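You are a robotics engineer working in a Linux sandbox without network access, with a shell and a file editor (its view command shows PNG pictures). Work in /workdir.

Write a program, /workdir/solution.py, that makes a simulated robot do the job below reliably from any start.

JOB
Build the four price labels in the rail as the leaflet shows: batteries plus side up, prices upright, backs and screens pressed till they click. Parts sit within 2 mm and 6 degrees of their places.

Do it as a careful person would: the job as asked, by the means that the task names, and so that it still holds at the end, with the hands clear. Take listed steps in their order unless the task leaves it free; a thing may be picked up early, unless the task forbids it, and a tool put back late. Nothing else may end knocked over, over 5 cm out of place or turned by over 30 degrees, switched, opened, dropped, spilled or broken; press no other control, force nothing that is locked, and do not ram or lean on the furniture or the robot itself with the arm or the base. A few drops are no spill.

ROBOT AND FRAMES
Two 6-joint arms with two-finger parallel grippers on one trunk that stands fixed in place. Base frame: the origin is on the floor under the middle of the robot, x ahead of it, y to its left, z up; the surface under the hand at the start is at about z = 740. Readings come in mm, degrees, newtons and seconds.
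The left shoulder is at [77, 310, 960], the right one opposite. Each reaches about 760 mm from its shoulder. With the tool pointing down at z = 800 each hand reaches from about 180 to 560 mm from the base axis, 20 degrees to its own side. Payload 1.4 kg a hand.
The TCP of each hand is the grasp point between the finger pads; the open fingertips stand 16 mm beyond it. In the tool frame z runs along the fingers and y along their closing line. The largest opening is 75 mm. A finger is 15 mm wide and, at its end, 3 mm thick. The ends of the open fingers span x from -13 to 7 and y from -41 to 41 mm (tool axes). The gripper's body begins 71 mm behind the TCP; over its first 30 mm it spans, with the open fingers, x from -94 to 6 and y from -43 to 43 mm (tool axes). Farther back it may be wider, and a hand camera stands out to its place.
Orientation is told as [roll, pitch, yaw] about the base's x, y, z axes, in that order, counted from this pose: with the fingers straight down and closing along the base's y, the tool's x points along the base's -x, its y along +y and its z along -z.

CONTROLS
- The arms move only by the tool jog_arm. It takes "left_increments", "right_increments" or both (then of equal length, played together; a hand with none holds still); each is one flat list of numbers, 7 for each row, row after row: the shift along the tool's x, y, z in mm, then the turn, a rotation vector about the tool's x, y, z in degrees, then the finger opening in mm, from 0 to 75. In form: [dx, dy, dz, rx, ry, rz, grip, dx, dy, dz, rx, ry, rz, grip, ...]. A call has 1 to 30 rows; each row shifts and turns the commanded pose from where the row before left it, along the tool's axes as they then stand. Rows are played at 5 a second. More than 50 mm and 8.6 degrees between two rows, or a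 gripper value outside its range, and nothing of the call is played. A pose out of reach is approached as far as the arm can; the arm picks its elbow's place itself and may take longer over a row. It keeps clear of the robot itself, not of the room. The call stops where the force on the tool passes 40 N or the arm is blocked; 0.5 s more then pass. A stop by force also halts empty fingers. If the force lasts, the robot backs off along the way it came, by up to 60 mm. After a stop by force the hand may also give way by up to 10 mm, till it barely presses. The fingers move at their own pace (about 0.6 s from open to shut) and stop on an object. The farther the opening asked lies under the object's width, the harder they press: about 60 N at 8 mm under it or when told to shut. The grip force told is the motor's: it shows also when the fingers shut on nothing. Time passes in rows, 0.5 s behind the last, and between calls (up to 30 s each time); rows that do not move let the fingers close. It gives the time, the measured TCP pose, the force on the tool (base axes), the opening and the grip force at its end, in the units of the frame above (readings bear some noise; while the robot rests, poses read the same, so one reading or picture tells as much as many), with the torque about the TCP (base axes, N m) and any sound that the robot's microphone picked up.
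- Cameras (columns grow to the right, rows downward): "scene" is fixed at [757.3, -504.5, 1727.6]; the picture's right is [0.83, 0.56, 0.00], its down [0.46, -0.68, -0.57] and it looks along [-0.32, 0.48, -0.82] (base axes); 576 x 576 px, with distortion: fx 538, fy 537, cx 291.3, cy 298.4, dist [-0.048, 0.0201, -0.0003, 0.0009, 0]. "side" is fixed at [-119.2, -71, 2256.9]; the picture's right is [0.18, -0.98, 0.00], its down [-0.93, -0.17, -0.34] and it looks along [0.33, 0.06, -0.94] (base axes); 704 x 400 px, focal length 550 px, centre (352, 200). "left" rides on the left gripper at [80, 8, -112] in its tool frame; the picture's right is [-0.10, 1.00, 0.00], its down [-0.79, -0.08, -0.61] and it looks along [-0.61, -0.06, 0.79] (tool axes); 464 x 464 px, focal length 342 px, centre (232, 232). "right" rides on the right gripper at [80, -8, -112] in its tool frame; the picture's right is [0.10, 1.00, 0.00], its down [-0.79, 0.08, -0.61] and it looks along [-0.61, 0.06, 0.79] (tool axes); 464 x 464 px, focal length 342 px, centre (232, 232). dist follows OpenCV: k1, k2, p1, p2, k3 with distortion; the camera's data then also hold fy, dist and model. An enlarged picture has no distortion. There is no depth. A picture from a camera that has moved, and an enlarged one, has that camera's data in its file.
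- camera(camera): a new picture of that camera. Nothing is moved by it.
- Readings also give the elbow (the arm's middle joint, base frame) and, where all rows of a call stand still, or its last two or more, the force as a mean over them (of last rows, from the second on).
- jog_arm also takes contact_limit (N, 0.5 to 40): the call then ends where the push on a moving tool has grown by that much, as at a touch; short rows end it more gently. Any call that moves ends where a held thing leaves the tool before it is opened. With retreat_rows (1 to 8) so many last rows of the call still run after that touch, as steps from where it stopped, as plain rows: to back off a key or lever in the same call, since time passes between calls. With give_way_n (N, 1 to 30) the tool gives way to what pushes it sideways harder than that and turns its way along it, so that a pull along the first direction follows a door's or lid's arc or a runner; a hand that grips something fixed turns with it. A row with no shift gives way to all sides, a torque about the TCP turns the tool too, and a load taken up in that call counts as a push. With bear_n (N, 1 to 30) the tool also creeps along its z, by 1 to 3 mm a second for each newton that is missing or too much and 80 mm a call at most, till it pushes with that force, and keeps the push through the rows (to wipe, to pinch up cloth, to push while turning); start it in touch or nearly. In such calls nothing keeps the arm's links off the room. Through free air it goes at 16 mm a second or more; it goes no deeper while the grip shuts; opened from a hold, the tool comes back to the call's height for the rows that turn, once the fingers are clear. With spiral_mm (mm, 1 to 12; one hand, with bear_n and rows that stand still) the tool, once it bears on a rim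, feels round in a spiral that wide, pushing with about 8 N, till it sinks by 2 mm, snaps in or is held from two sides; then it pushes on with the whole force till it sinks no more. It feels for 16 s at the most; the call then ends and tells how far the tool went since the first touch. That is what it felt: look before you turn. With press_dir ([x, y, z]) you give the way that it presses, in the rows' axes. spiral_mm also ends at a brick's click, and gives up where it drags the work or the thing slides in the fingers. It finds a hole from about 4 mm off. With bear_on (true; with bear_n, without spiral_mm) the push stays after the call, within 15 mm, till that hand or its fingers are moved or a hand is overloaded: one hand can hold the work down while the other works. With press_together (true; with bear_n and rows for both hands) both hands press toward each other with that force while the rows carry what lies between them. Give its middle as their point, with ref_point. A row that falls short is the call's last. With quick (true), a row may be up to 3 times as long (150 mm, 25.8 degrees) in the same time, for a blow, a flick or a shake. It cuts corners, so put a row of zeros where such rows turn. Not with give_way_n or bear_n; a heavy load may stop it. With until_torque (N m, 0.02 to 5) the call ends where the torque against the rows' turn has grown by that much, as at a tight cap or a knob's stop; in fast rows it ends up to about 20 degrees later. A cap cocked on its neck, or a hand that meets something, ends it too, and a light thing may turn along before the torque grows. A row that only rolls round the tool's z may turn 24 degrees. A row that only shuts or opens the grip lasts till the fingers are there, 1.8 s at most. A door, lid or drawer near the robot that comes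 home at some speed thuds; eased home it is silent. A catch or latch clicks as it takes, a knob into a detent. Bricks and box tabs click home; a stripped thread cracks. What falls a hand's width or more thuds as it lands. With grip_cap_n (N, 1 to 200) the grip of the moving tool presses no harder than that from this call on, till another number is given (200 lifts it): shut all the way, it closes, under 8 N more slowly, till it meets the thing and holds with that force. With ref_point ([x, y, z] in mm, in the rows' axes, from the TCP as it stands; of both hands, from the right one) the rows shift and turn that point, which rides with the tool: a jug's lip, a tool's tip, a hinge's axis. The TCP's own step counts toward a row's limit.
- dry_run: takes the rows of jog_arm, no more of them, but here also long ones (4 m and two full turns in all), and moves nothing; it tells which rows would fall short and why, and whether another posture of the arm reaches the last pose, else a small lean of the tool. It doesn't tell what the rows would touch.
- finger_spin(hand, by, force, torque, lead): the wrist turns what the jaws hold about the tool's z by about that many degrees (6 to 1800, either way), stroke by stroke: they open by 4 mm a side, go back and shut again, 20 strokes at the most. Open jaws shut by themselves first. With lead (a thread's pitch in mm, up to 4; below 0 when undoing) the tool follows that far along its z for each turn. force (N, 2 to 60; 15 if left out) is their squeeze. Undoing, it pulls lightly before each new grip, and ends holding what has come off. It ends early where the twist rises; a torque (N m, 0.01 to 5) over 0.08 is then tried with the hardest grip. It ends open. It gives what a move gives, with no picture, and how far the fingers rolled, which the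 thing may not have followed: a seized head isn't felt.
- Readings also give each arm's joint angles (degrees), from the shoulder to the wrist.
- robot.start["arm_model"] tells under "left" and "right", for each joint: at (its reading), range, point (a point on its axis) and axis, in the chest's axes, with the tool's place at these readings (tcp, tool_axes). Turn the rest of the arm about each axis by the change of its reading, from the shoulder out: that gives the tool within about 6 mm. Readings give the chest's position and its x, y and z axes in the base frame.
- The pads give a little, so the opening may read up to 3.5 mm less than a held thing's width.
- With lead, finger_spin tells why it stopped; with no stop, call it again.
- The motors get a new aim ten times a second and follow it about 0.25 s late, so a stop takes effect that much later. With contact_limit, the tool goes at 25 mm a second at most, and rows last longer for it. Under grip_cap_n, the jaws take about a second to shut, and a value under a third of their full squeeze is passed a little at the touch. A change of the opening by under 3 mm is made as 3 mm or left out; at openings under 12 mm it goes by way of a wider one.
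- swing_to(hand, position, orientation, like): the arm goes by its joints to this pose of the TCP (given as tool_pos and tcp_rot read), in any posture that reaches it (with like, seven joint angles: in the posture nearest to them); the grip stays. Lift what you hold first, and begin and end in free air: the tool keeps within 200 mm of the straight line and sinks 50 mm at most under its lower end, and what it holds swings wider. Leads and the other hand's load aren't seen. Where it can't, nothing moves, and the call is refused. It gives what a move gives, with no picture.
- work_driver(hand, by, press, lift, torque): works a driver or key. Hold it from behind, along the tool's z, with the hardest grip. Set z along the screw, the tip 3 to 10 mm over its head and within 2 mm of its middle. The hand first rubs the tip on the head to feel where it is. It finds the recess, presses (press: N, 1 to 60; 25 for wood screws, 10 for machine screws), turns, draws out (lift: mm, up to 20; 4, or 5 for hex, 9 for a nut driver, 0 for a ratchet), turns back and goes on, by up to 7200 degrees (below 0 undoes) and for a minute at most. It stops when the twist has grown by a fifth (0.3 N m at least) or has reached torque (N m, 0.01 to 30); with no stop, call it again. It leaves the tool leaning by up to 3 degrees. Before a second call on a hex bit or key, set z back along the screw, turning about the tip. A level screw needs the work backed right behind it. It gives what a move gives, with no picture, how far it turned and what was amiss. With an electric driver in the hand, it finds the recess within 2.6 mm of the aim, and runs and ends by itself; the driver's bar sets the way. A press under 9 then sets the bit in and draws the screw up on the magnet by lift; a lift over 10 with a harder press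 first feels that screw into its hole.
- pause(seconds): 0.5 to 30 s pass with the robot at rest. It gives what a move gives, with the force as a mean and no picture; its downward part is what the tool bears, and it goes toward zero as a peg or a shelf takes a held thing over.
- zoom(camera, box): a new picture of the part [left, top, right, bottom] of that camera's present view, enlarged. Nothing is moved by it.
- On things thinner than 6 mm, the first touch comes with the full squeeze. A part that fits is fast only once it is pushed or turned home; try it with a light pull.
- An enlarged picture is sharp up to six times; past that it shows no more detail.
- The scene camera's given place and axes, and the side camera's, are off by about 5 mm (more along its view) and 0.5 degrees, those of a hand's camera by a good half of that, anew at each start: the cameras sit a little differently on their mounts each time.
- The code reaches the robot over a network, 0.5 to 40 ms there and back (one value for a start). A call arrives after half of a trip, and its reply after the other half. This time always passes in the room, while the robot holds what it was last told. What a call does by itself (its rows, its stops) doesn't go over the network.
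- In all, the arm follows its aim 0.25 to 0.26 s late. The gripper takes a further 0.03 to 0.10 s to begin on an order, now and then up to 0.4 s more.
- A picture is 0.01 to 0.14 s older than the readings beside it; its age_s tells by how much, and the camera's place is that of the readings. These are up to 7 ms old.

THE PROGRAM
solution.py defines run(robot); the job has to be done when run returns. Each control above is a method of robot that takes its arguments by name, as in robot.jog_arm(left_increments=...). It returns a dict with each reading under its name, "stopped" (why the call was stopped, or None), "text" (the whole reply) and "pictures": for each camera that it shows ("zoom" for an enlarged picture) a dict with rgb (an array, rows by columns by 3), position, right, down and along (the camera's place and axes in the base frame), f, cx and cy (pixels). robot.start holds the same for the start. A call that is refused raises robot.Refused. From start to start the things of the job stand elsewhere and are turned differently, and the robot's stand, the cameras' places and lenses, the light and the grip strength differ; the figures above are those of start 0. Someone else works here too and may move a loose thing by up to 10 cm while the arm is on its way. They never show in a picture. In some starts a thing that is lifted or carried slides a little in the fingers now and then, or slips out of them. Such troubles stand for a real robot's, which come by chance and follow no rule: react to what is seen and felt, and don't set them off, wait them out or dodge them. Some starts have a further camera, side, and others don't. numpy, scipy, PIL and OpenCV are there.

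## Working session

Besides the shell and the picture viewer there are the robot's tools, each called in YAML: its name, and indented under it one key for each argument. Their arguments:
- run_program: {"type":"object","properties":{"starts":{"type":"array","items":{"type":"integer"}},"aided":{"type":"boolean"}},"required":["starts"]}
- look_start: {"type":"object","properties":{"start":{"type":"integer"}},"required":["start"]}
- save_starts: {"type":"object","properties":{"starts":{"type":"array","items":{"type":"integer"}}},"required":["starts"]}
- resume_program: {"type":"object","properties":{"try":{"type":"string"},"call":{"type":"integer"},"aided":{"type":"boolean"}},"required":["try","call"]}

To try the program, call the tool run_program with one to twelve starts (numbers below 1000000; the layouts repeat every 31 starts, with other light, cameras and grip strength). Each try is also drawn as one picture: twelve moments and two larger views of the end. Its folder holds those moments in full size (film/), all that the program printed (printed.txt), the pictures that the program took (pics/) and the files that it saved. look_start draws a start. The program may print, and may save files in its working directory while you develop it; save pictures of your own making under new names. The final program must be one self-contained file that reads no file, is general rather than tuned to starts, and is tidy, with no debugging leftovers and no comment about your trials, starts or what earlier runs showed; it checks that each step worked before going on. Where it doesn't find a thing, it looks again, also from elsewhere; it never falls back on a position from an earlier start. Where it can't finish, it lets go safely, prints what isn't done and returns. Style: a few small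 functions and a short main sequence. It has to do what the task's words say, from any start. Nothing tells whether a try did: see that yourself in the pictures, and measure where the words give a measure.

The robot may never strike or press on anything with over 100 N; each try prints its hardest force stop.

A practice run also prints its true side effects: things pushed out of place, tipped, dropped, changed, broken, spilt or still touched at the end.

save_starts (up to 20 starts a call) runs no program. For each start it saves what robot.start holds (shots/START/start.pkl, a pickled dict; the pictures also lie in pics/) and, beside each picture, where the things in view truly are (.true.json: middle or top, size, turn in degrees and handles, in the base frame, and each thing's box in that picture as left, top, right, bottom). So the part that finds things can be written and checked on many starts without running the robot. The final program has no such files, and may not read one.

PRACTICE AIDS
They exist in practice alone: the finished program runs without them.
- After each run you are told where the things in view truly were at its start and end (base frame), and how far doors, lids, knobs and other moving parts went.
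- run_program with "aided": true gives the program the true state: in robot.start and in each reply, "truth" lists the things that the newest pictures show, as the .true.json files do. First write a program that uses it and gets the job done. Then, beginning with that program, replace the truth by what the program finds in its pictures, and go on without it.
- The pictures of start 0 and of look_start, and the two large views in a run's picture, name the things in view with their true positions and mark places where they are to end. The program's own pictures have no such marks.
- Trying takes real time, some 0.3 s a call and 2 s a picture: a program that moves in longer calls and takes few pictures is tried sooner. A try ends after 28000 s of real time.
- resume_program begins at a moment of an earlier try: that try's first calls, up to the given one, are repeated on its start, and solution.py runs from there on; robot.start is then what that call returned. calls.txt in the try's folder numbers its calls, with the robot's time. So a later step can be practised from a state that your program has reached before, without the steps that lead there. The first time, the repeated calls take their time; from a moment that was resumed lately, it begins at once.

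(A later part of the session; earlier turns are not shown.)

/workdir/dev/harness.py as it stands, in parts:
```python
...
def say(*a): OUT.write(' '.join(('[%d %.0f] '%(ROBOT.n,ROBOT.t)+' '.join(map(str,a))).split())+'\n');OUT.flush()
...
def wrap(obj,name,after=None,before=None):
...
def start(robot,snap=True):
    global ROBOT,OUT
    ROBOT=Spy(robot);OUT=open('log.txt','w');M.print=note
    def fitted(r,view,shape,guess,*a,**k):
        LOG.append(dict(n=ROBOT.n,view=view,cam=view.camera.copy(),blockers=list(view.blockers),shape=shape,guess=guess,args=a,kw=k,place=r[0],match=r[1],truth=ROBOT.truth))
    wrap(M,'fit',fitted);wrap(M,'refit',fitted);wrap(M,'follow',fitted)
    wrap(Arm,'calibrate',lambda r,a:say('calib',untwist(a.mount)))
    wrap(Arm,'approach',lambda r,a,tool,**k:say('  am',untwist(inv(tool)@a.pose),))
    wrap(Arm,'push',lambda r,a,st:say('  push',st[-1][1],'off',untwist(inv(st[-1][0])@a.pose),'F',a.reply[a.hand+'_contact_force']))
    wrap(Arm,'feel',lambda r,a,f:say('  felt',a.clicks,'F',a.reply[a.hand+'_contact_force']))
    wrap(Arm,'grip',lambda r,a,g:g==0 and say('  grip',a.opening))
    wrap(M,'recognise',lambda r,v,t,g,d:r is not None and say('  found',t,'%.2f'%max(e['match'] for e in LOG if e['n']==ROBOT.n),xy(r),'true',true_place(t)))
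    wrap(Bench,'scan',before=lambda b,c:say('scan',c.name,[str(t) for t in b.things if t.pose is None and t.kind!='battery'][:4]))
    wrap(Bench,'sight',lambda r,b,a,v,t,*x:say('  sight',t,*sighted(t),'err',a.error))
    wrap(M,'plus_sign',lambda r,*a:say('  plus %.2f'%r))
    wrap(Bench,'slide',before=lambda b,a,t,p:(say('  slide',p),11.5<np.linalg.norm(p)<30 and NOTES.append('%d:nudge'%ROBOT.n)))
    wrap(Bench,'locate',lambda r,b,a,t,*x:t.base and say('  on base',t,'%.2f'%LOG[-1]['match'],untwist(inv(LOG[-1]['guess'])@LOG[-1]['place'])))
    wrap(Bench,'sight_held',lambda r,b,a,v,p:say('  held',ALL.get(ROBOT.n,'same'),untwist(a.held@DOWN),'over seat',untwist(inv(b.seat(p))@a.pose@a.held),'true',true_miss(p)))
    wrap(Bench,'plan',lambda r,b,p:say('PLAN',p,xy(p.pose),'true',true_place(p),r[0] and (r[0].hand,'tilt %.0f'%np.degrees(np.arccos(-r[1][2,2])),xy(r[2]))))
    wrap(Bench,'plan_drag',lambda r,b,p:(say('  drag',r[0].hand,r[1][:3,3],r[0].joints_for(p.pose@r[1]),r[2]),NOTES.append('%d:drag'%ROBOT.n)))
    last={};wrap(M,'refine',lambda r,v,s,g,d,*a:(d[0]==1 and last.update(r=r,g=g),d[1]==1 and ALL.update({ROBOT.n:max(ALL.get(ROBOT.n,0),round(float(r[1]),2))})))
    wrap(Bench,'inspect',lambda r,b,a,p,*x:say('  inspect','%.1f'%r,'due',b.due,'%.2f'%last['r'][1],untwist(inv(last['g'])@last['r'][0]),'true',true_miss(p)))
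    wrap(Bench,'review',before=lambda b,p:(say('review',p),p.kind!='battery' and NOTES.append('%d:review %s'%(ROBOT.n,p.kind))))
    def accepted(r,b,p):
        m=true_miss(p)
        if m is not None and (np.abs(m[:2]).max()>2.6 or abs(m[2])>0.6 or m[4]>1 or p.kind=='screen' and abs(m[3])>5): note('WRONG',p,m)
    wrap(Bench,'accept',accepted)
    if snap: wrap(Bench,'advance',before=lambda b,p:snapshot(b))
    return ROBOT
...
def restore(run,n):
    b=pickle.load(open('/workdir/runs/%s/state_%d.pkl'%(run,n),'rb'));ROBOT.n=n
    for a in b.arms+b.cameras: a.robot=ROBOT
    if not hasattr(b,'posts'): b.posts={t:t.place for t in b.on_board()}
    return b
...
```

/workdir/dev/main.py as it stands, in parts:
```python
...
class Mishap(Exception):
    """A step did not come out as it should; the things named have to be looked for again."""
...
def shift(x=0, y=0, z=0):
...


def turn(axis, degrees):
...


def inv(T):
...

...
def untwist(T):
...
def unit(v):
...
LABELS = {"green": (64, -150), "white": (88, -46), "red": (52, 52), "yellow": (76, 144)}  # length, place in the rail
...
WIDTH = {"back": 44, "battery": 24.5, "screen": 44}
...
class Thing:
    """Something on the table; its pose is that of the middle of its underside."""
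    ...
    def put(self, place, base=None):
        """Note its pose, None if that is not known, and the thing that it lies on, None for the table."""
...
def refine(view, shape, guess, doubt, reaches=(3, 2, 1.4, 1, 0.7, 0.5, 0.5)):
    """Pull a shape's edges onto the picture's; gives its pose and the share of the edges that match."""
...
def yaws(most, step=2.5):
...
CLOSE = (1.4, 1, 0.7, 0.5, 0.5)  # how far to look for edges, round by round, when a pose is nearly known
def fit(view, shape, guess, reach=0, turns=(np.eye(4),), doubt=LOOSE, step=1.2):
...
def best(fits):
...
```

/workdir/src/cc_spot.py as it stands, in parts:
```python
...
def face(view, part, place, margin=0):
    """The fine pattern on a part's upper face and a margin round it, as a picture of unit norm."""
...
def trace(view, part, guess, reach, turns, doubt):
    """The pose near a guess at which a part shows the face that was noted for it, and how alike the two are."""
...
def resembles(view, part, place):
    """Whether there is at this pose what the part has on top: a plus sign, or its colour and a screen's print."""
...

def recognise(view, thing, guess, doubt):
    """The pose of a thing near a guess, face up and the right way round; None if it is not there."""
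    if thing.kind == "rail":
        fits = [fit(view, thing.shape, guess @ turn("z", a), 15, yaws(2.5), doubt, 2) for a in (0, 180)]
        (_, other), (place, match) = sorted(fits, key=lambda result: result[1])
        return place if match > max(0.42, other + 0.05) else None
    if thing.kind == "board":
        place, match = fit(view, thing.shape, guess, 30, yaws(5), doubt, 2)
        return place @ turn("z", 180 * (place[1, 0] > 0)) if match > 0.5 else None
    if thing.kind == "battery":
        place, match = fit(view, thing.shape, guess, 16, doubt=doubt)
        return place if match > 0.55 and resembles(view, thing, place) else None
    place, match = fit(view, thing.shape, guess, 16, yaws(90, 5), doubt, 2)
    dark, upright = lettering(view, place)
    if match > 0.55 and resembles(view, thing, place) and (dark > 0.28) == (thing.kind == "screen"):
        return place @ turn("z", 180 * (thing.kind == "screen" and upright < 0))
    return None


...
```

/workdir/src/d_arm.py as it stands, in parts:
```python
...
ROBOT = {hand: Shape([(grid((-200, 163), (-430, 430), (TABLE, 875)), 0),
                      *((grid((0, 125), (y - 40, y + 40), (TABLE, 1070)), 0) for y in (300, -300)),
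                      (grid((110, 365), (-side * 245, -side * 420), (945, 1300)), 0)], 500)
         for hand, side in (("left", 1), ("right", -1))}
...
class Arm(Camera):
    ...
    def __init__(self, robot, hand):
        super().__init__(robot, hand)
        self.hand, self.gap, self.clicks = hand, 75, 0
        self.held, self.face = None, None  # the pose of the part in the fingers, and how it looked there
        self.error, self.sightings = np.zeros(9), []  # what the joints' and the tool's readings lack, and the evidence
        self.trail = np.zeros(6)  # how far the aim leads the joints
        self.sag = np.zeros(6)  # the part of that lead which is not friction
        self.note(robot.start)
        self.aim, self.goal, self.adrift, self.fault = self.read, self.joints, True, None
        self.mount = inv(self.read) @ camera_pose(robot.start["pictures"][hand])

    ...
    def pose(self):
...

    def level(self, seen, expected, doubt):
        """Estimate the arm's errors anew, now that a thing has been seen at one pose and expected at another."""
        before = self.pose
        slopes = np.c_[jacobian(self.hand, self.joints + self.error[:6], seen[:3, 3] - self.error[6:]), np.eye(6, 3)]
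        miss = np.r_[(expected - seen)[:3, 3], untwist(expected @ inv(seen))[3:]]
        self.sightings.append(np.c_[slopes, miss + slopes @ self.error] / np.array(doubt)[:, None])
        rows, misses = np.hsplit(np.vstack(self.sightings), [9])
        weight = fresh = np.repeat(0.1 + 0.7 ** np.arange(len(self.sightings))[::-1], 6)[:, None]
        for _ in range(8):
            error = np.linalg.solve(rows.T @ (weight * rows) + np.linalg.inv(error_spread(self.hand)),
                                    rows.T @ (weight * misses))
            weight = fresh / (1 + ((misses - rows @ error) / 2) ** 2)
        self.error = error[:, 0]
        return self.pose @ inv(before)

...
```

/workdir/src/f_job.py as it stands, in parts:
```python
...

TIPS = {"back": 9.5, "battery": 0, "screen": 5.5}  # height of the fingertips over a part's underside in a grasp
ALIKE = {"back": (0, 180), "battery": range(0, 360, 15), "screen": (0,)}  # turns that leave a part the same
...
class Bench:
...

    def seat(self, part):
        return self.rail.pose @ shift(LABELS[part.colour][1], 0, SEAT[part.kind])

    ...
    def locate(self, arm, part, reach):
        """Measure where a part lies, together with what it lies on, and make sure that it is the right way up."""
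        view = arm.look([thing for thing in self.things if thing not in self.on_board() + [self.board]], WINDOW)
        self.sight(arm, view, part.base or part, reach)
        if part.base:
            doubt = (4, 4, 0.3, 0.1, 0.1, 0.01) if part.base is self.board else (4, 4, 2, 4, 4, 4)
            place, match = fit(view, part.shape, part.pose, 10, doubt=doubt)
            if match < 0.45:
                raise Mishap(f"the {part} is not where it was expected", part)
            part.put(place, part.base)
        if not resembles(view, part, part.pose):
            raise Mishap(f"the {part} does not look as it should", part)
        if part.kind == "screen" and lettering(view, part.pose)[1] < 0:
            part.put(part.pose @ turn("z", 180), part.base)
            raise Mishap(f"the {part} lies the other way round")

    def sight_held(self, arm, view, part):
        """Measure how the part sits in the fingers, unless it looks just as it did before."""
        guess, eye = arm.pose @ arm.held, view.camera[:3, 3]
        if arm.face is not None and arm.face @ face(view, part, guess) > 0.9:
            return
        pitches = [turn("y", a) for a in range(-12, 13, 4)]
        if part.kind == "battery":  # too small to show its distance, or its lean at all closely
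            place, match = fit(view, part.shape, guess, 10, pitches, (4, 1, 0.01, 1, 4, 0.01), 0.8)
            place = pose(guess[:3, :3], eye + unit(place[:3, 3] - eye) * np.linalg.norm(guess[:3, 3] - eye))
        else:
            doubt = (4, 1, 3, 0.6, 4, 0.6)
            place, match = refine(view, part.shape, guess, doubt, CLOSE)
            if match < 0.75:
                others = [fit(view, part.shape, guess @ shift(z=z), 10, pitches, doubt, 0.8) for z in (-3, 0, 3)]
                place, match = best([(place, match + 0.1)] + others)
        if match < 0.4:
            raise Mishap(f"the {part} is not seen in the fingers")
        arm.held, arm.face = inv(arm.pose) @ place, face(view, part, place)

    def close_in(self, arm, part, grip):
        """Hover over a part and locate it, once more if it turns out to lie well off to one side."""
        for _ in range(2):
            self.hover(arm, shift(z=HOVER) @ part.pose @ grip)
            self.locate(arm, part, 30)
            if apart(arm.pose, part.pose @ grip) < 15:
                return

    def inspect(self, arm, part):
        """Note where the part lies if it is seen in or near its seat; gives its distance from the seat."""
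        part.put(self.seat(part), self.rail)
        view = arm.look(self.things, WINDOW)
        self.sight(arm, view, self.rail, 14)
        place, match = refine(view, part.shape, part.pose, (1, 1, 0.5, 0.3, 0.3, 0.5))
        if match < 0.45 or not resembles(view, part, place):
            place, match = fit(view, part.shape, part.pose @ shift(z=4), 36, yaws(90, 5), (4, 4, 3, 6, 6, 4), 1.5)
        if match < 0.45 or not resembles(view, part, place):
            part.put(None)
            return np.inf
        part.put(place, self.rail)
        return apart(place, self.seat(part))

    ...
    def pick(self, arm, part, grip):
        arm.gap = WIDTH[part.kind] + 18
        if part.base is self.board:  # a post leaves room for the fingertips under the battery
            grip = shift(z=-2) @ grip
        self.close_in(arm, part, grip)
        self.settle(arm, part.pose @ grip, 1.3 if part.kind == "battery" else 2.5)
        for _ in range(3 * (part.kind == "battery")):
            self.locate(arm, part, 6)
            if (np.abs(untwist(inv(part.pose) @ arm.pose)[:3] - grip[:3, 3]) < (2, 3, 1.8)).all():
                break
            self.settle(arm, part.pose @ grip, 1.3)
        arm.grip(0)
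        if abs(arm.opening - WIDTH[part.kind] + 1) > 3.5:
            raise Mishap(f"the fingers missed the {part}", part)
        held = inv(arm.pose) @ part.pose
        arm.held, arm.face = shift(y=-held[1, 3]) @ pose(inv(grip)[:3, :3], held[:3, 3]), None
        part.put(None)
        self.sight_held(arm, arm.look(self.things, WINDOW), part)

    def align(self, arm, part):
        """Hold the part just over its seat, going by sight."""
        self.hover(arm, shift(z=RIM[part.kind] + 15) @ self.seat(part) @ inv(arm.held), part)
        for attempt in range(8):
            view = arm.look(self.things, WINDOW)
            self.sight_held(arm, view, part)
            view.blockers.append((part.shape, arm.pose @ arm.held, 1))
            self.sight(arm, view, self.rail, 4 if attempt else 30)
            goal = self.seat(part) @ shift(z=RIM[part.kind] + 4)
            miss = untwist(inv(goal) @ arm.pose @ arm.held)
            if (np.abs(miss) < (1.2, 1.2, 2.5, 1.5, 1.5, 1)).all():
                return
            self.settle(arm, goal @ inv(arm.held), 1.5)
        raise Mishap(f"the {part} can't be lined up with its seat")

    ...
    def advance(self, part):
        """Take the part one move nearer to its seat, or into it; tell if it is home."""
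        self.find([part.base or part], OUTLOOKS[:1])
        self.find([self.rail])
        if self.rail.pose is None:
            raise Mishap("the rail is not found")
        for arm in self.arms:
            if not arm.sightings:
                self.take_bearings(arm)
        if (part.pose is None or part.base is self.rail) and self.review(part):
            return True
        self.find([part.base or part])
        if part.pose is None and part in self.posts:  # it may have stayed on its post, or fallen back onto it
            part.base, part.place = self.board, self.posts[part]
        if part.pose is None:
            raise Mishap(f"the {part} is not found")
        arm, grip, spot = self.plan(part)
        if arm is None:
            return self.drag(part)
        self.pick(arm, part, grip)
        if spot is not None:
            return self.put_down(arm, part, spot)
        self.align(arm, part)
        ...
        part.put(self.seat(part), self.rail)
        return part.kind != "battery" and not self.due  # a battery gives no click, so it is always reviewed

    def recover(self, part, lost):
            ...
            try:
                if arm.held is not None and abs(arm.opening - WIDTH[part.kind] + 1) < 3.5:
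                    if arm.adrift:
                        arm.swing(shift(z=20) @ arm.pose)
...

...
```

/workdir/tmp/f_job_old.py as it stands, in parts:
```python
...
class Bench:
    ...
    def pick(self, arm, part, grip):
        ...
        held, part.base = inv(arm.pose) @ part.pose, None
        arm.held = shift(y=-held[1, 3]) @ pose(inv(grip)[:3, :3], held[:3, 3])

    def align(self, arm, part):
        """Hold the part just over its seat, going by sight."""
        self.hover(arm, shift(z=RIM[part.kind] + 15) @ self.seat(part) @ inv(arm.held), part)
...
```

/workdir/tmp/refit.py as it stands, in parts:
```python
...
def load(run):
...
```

```bash
cd /workdir; python - <<'E'
def edit(p,*pairs):
    s=open(p).read()
    for a,b in pairs:
        assert s.count(a)==1,(a,s.count(a));s=s.replace(a,b)
    open(p,'w').write(s)
s=open('src/f_job.py').read()
cut=lambda a,b:s[s.index(a):s.index(b)]
edit('src/cc_spot.py',('def recognise(','''def measure(view, part, guess, reach, turns, doubt):
    """A part's pose near a guess, by a screen's print once that is noted, else by the edges; None if not there."""
    if part.kind == "screen" and part.face is not None:
        place, likeness = trace(view, part, guess, reach, turns, doubt)
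        return place if likeness > 0.6 else None
    place, match = fit(view, part.shape, guess, reach, turns, doubt)
    return place if match > 0.45 and resembles(view, part, place) else None


def recognise('''))
edit('src/d_arm.py',("        self.held, self.face = None, None  # the pose of the part in the fingers, and how it looked there\n","        self.held = None  # the pose of the part in the fingers\n"))
edit('src/f_job.py',
(cut("        if part.base:\n            doubt = (4, 4, 0.3","        if part.kind == \"screen\" and lettering"),
'''        if part.base:
            doubt = (4, 4, 0.3, 0.1, 0.1, 0.01) if part.base is self.board else (4, 4, 2, 4, 4, 4)
            place = measure(view, part, part.pose, 10, yaws(0), doubt)
            if place is None:
                raise Mishap(f"the {part} is not where it was expected", part)
            part.put(place, part.base)
        elif not resembles(view, part, part.pose):
            raise Mishap(f"the {part} does not look as it should", part)
'''),
(cut("    def sight_held(","    def close_in("),
'''    def sight_held(self, arm, view, part):
        """Measure how the part sits in the fingers: at first by its edges, then by how its face has moved."""
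        guess, eye = arm.pose @ arm.held, view.camera[:3, 3]
        pitches, doubt = [turn("y", a) for a in range(-12, 13, 3)], (4, 1, 3, 0.6, 4, 0.6)
        if part.face is not None and np.vdot(part.face, face(view, part, guess)) > 0.93:
            return
        if part.kind == "battery":  # too small to show its distance, or its lean at all closely
            place, match = fit(view, part.shape, guess, 10, pitches, (4, 1, 0.01, 1, 4, 0.01), 0.8)
            place = pose(guess[:3, :3], eye + unit(place[:3, 3] - eye) * np.linalg.norm(guess[:3, 3] - eye))
        elif part.face is not None:
            place, likeness = best(trace(view, part, guess @ shift(z=z), 12, pitches, doubt) for z in (0, -3))
            match = likeness - 0.35
        else:
            place, match = refine(view, part.shape, guess, doubt, CLOSE)
            if match < 0.75:
                others = [fit(view, part.shape, guess @ shift(z=z), 10, pitches, doubt, 0.8) for z in (-3, 0, 3)]
                place, match = best([(place, match + 0.1)] + others)
        if match < 0.4:
            raise Mishap(f"the {part} is not seen in the fingers")
        arm.held = inv(arm.pose) @ place
        if part.face is None or part.kind == "battery":
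            part.face = face(view, part, place)

'''),
(cut("        place, match = refine(view, part.shape, part.pose, (1, 1, 0.5","        part.put(place, self.rail)\n        return apart"),
'''        place = measure(view, part, part.pose, 0, yaws(0), (1, 1, 0.5, 0.3, 0.3, 0.5))
        if place is None:
            place = measure(view, part, part.pose @ shift(z=3), 36, yaws(180, 4), (4, 4, 3, 6, 6, 4))
        if place is None:
            part.put(None)
            return np.inf
'''),
('''        arm.held, arm.face = shift(y=-held[1, 3]) @ pose(inv(grip)[:3, :3], held[:3, 3]), None
''','''        arm.held = shift(y=-held[1, 3]) @ pose(inv(grip)[:3, :3], held[:3, 3])
        if part.kind != "screen" or part.base is None:  # a screen's edges are hard to tell from the rail's
            part.face = None
'''),
('''            if (np.abs(miss) < (1.2, 1.2, 2.5, 1.5, 1.5, 1)).all():
''','''            if (np.abs(miss) < (1.2, 1.2, 2.5, 1.5, 1.5, 1)).all() or self.latched(part):
'''),
('''    def seat(self, part):
''','''    def latched(self, part):
        """Whether the part in work has been heard to click; a battery gives no click."""
        return part.kind != "battery" and not self.due

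    def seat(self, part):
'''),
('''        return part.kind != "battery" and not self.due  # a battery gives no click, so it is always reviewed
''','''        return self.latched(part)
'''),
('''                if arm.held is not None and abs(arm.opening - WIDTH[part.kind] + 1) < 3.5:
''','''                if arm.held is not None and arm.holds(WIDTH[part.kind]) and not self.latched(part):
'''),
('''        if abs(arm.opening - WIDTH[part.kind] + 1) > 3.5:
''','''        if not arm.holds(WIDTH[part.kind]):
'''),
('TIPS = {"back": 9.5, "battery": 0, "screen": 5.5}','TIPS = {"back": 9.5, "battery": 0, "screen": 4.5}'))
edit('src/d_arm.py',('''    def level(self''','''    def holds(self, width):
        return abs(self.opening - width + 1) < 3.5

    def level(self'''))
edit('dev/harness.py',
("    last={};wrap(M,'refine',lambda r,v,s,g,d,*a:(d[0]==1 and last.update(r=r,g=g),d[1]==1 and ALL.update({ROBOT.n:max(ALL.get(ROBOT.n,0),round(float(r[1]),2))})))\n",
"    wrap(M,'refine',lambda r,v,s,g,d,*a:d[:2]==(4,1) and ALL.update({ROBOT.n:max(ALL.get(ROBOT.n,0),round(float(r[1]),2))}))\n    wrap(M,'trace',lambda r,v,p,g,*a:(say('  trace %.2f'%r[1],untwist(inv(g)@r[0])),ALL.update({ROBOT.n:'traced'})))\n"),
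("'%.2f'%last['r'][1],untwist(inv(last['g'])@last['r'][0]),'true'","p.pose is not None and untwist(inv(b.seat(p))@p.pose),'true'"),
("    if not hasattr(b,'posts')","    for t in b.parts: t.__dict__.setdefault('face',None)\n    if not hasattr(b,'posts')"))
E
./build.sh; cat > tmp/crosstest.py <<'E'
"""face noted in the fingers, traced in the views of the same screen on the table (either hand)"""
import sys,pickle,glob,time;sys.path[:0]=['dev','tmp']
from harness import *
D={(a['run'],a['colour']):a for a,b in pickle.load(open('tmp/held.pkl','rb')) if a['kind']=='screen'};rng=np.random.default_rng(0);out=[]
for run in sorted({r for r,c in D})[::3]:
    L=pickle.load(open('runs/%s/fits.pkl'%run,'rb'))
    for e in L:
        if len(e['shape'].solids)==1 and len(e['args'])==2 and e['args'][0]==30 and e['match']>0.7 and np.ptp(e['shape'].corners[:,0])>40:
            c=min(LABELS,key=lambda c:abs(LABELS[c][0]-np.ptp(e['shape'].corners[:,0])))
            if (run,c) not in D: continue
            a=D[run,c];p=Thing('screen',e['shape'],c);p.face=face(a['view'],p,a['place']);v=e['view'];v.camera=e['cam']
            g=e['place']@shift(*rng.uniform(-20,20,2),rng.uniform(-3,3))@turn('z',rng.uniform(0,360))@turn('y',rng.uniform(-4,4));t=time.time()
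            T,m=trace(v,p,g,36,yaws(180,4),(4,4,3,6,6,4));out.append(np.r_[m,np.abs(untwist(inv(e['place'])@T)),time.time()-t])
out=np.array(out);np.set_printoptions(precision=2);print(len(out));print(np.percentile(out,(0,10,50,90,100),axis=0));print(out[out[:,0]<0.7])
E
timeout 560 python tmp/crosstest.py
```

```text
Traceback (most recent call last):
  File "/workdir/tmp/crosstest.py", line 13, in <module>
    T,m=trace(v,p,g,36,yaws(180,4),(4,4,3,6,6,4));out.append(np.r_[m,np.abs(untwist(inv(e['place'])@T)),time.time()-t])
        ~~~~~^^^^^^^^^^^^^^^^^^^^^^^^^^^^^^^^^^^^
  File "/workdir/dev/main.py", line 486, in trace
    score = cv2.matchTemplate(face(view, part, start, reach), part.face, cv2.TM_CCOEFF_NORMED)
                              ~~~~^^^^^^^^^^^^^^^^^^^^^^^^^^
  File "/workdir/dev/main.py", line 476, in face
    grey = view.colours(apply(place, grid(x, y, [TOP[part.kind]]))).sum(1).reshape(len(x), -1)
           ~~~~~~~~~~~~^^^^^^^^^^^^^^^^^^^^^^^^^^^^^^^^^^^^^^^^^^^^
  File "/workdir/dev/main.py", line 253, in colours
    return sample(self.rgb, self.pixels(points).reshape(len(points), -1, 2)).reshape(points.shape).astype(float)
           ~~~~~~^^^^^^^^^^^^^^^^^^^^^^^^^^^^^^^^^^^^^^^^^^^^^^^^^^^^^^^^^^^
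  File "/workdir/dev/main.py", line 232, in sample
    return cv2.remap(image, pixels[..., 0], pixels[..., 1], cv2.INTER_LINEAR, borderMode=cv2.BORDER_REPLICATE)
           ~~~~~~~~~^^^^^^^^^^^^^^^^^^^^^^^^^^^^^^^^^^^^^^^^^^^^^^^^^^^^^^^^^^^^^^^^^^^^^^^^^^^^^^^^^^^^^^^^^^
cv2.error: OpenCV(4.12.0) /io/opencv/modules/imgproc/src/imgwarp.cpp:1713: error: (-215:Assertion failed) dst.cols < SHRT_MAX && dst.rows < SHRT_MAX && src.cols < SHRT_MAX && src.rows < SHRT_MAX in function 'remap'
```

```bash
cd /workdir; wc -l src/*.py; cat build.sh; cat src/a_geometry.py src/b_shapes.py
```

```text
   85 src/a_geometry.py
  127 src/b_shapes.py
  194 src/ca_vision.py
  143 src/cc_spot.py
  249 src/d_arm.py
  544 src/f_job.py
 1342 total
#!/bin/bash
# joins the sections into dev/main.py
cd /workdir; cat src/*.py > dev/main.py
"""Build the four price labels in the rail: first the backs, then the batteries, then the screens."""
from functools import lru_cache
from itertools import product

import cv2
import numpy as np
from scipy.spatial import ConvexHull
from scipy.spatial.transform import Rotation


class Mishap(Exception):
    """A step did not come out as it should; the things named have to be looked for again."""

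    def __init__(self, message, *lost):
        super().__init__(message)
        self.lost = lost


# ---------------------------------------------------------------- poses (4 x 4 matrices, mm)

def pose(axes=np.eye(3), place=(0, 0, 0)):
    T = np.eye(4)
    T[:3, :3], T[:3, 3] = axes, place
    return T


def shift(x=0, y=0, z=0):
    return pose(place=(x, y, z))


def turn(axis, degrees):
    i, j = {"x": (1, 2), "y": (2, 0), "z": (0, 1)}[axis]
    T, angle = np.eye(4), np.radians(degrees)
    T[i, i] = T[j, j] = np.cos(angle)
    T[j, i], T[i, j] = np.sin(angle), -np.sin(angle)
    return T


def inv(T):
    return pose(T[:3, :3].T, -T[:3, :3].T @ T[:3, 3])


def apply(T, points):
    return points @ T[:3, :3].T + T[:3, 3]


def twist(v):
    """The pose of a shift and a rotation vector in degrees."""
    return pose(Rotation.from_rotvec(v[3:], degrees=True).as_matrix(), v[:3])


def untwist(T):
    return np.r_[T[:3, 3], Rotation.from_matrix(T[:3, :3]).as_rotvec(degrees=True)]


def heading(v):
    return np.degrees(np.arctan2(v[1], v[0]))


def apart(one, other):
    """The distance between two poses, seen from above."""
    return np.linalg.norm((one - other)[:2, 3])


def unit(v):
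    return v / np.linalg.norm(v, axis=-1, keepdims=True)


def grid(*axes):
    return np.array(list(product(*axes)), float)


def span(size):
    return -size / 2, size / 2


def box(length, width, low, high):
    return grid(span(length), span(width), (low, high))


def cylinder(radius, low, high, x=0):
    return np.array([(x + radius * np.cos(a), radius * np.sin(a), z)
                     for a in np.radians(range(0, 360, 12)) for z in (low, high)])


# ---------------------------------------------------------------- models of the things

class Shape:
    """Convex solids, each given as (corners, edge radius), with sample points along their edges."""

    def __init__(self, solids, step=1.5):
        self.solids, self.corners = solids, np.vstack([corners for corners, _ in solids])
        self.planes, rows = [], []
        for index, (corners, radius) in enumerate(solids):
            hull = ConvexHull(corners)
            normals = hull.equations[:, :3]
            self.planes.append(np.unique(hull.equations.round(6), axis=0))
            for (face, corner), other in np.ndenumerate(hull.neighbors):
                one, two = normals[face], normals[other]
                if other > face and one @ two < 0.94:
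                    a, b = corners[np.delete(hull.simplices[face], corner)]
                    count = max(1, int(np.linalg.norm(b - a) / step))
                    core = a - radius * (one + two) / (1 + one @ two)
                    rows += [np.r_[core + (b - a) * (k + 0.5) / count, unit(b - a), one, two, radius, index]
                             for k in range(count)]
        self.points, self.tangents, self.one, self.two, self.radius, self.solid = np.hsplit(
            np.array(rows), (3, 6, 9, 12, 13))

    def joined(self, other, place):
        return Shape(self.solids + [(apply(place, corners), radius) for corners, radius in other.solids])

    def distance(self, points):
        return np.min([(points @ p[:, :3].T + p[:, 3]).max(1) for p in self.planes], 0)

    def hides(self, points, eye, margin, owner=-1):
        """Which of the points lie behind a solid, grown by the margin, other than their own."""
        hidden = np.zeros(len(points), bool)
        for index, planes in enumerate(self.planes):
            rate = (eye - points) @ planes[:, :3].T + 1e-9
            cross = (margin - points @ planes[:, :3].T - planes[:, 3]) / rate
            enter, leave = np.where(rate < 0, cross, 0).max(1), np.where(rate > 0, cross, 1).min(1)
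            hidden |= (enter.clip(0, None) < leave.clip(None, 1)) & (owner != index)
        return hidden

    def outline(self, eye):
        """Where the edges show from this eye, and which of them face it."""
        ray, middle = unit(eye - self.points), unit(self.one + self.two)
        one, two = (ray * self.one).sum(1), (ray * self.two).sum(1)
        rim = unit(np.cross(self.tangents, ray))
        rim *= np.sign((rim * middle).sum(1, keepdims=True))
        return self.points + self.radius * np.where((one * two < 0)[:, None], rim, middle), np.maximum(one, two) > 0.02


TABLE = 740
LABELS = {"green": (64, -150), "white": (88, -46), "red": (52, 52), "yellow": (76, 144)}  # length, place in the rail
POSTS = (-90, -30, 30, 90)  # along the battery board
POST_TOP = 16.8
TOP = {"back": 15, "battery": 5, "screen": 12}  # height of a part's upper face
WIDTH = {"back": 44, "battery": 24.5, "screen": 44}
SEAT = {"back": 16, "battery": 31, "screen": 31}  # height of its underside in the finished label
RIM = {"back": 6, "battery": 5, "screen": 6}  # height of the guides round its seat


def rail_shape():
    solids = [(box(400, 80, 0, 10), 2), (box(391.2, 57.8, 8, 16), 1.3)]
    wall = [(0.4, 16), (0.4, 20), (2.3, 22), (3.9, 22), (3.9, 16)]
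    for (length, at), side in product(LABELS.values(), (1, -1)):
        solids.append((np.array([(at + x, side * (22 + d), z) for x in span(length + 8) for d, z in wall]), 0))
        solids.append((np.array([(at + side * (length / 2 + d), y, z) for y in span(45) for d, z in wall]), 0))
    return Shape(solids, 2)


def back_shape(length):
    rib = apply(shift(length / 2 - 4.9), np.r_[box(4, 38.2, 15, 19), box(4, 34.5, 19, 21)])
    clip = np.array([(x, y, z) for y in span(7.8) for x, z in ((12.55, 18), (14, 20), (15.5, 20), (15.5, 18))])
    return Shape([(box(length + 0.1, 44.3, 0.3, 15), 1.5)] + [(apply(turn("z", a), rib), 0) for a in (0, 180)]
                 + [(apply(turn("z", a), clip), 0) for a in (-36, 0, 36, 144, 180, 216)])


def screen_shape(length):
    return Shape([(box(length, 44, 0, 12), 0.8)], 1)


def battery_shape():
    return Shape([(cylinder(12.3, 0.2, 4.9), 0.6)])


def board_shape():
    return Shape([(box(250, 36.3, 0, 7), 1.2)] + [(cylinder(8.5, 7, POST_TOP + 0.3, x), 0) for x in POSTS], 2)


def leaflet_shape():
    return Shape([(np.r_[box(420, 193, 0, 1), grid(span(420), [55], [262])], 0)], 5)


def fingers(gap, sections):
    """The corners of both fingers from sections of (z, least x, thickness)."""
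    one = np.vstack([grid((x, 6.4), (gap / 2, gap / 2 + thickness), [z]) for z, x, thickness in sections])
    return [(one, 0), (one * (1, -1, 1), 0)]


FINGER = [(15.6, -4.7, 2.8), (-2, -20.2, 5.9), (-50, -55, 34)]


@lru_cache(None)
def hand_shape(gap):
    body, camera = grid((-90, 6), (-68, 68), (-96, -66)), grid((74, 102), (-16, 16), (-134, -106))
    return Shape(fingers(gap, FINGER[:2]) + fingers(gap, FINGER[1:]) + [(body, 0), (camera, 0)], 12)


class Thing:
    """Something on the table; its pose is that of the middle of its underside."""

    def __init__(self, kind, shape, colour=None):
        self.kind, self.shape, self.colour = kind, shape, colour
        self.face = None  # how its upper face looked in the fingers
        self.put(None)

    def put(self, place, base=None):
        """Note its pose, None if that is not known, and the thing that it lies on, None for the table."""
        self.base, self.place = base, inv(base.pose) @ place if base else place

    @property
    def pose(self):
        if self.base is None:
            return self.place
        return None if self.base.pose is None else self.base.pose @ self.place

    def __str__(self):
        return f"{self.colour} label's {self.kind}" if self.kind in TOP else self.kind
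```

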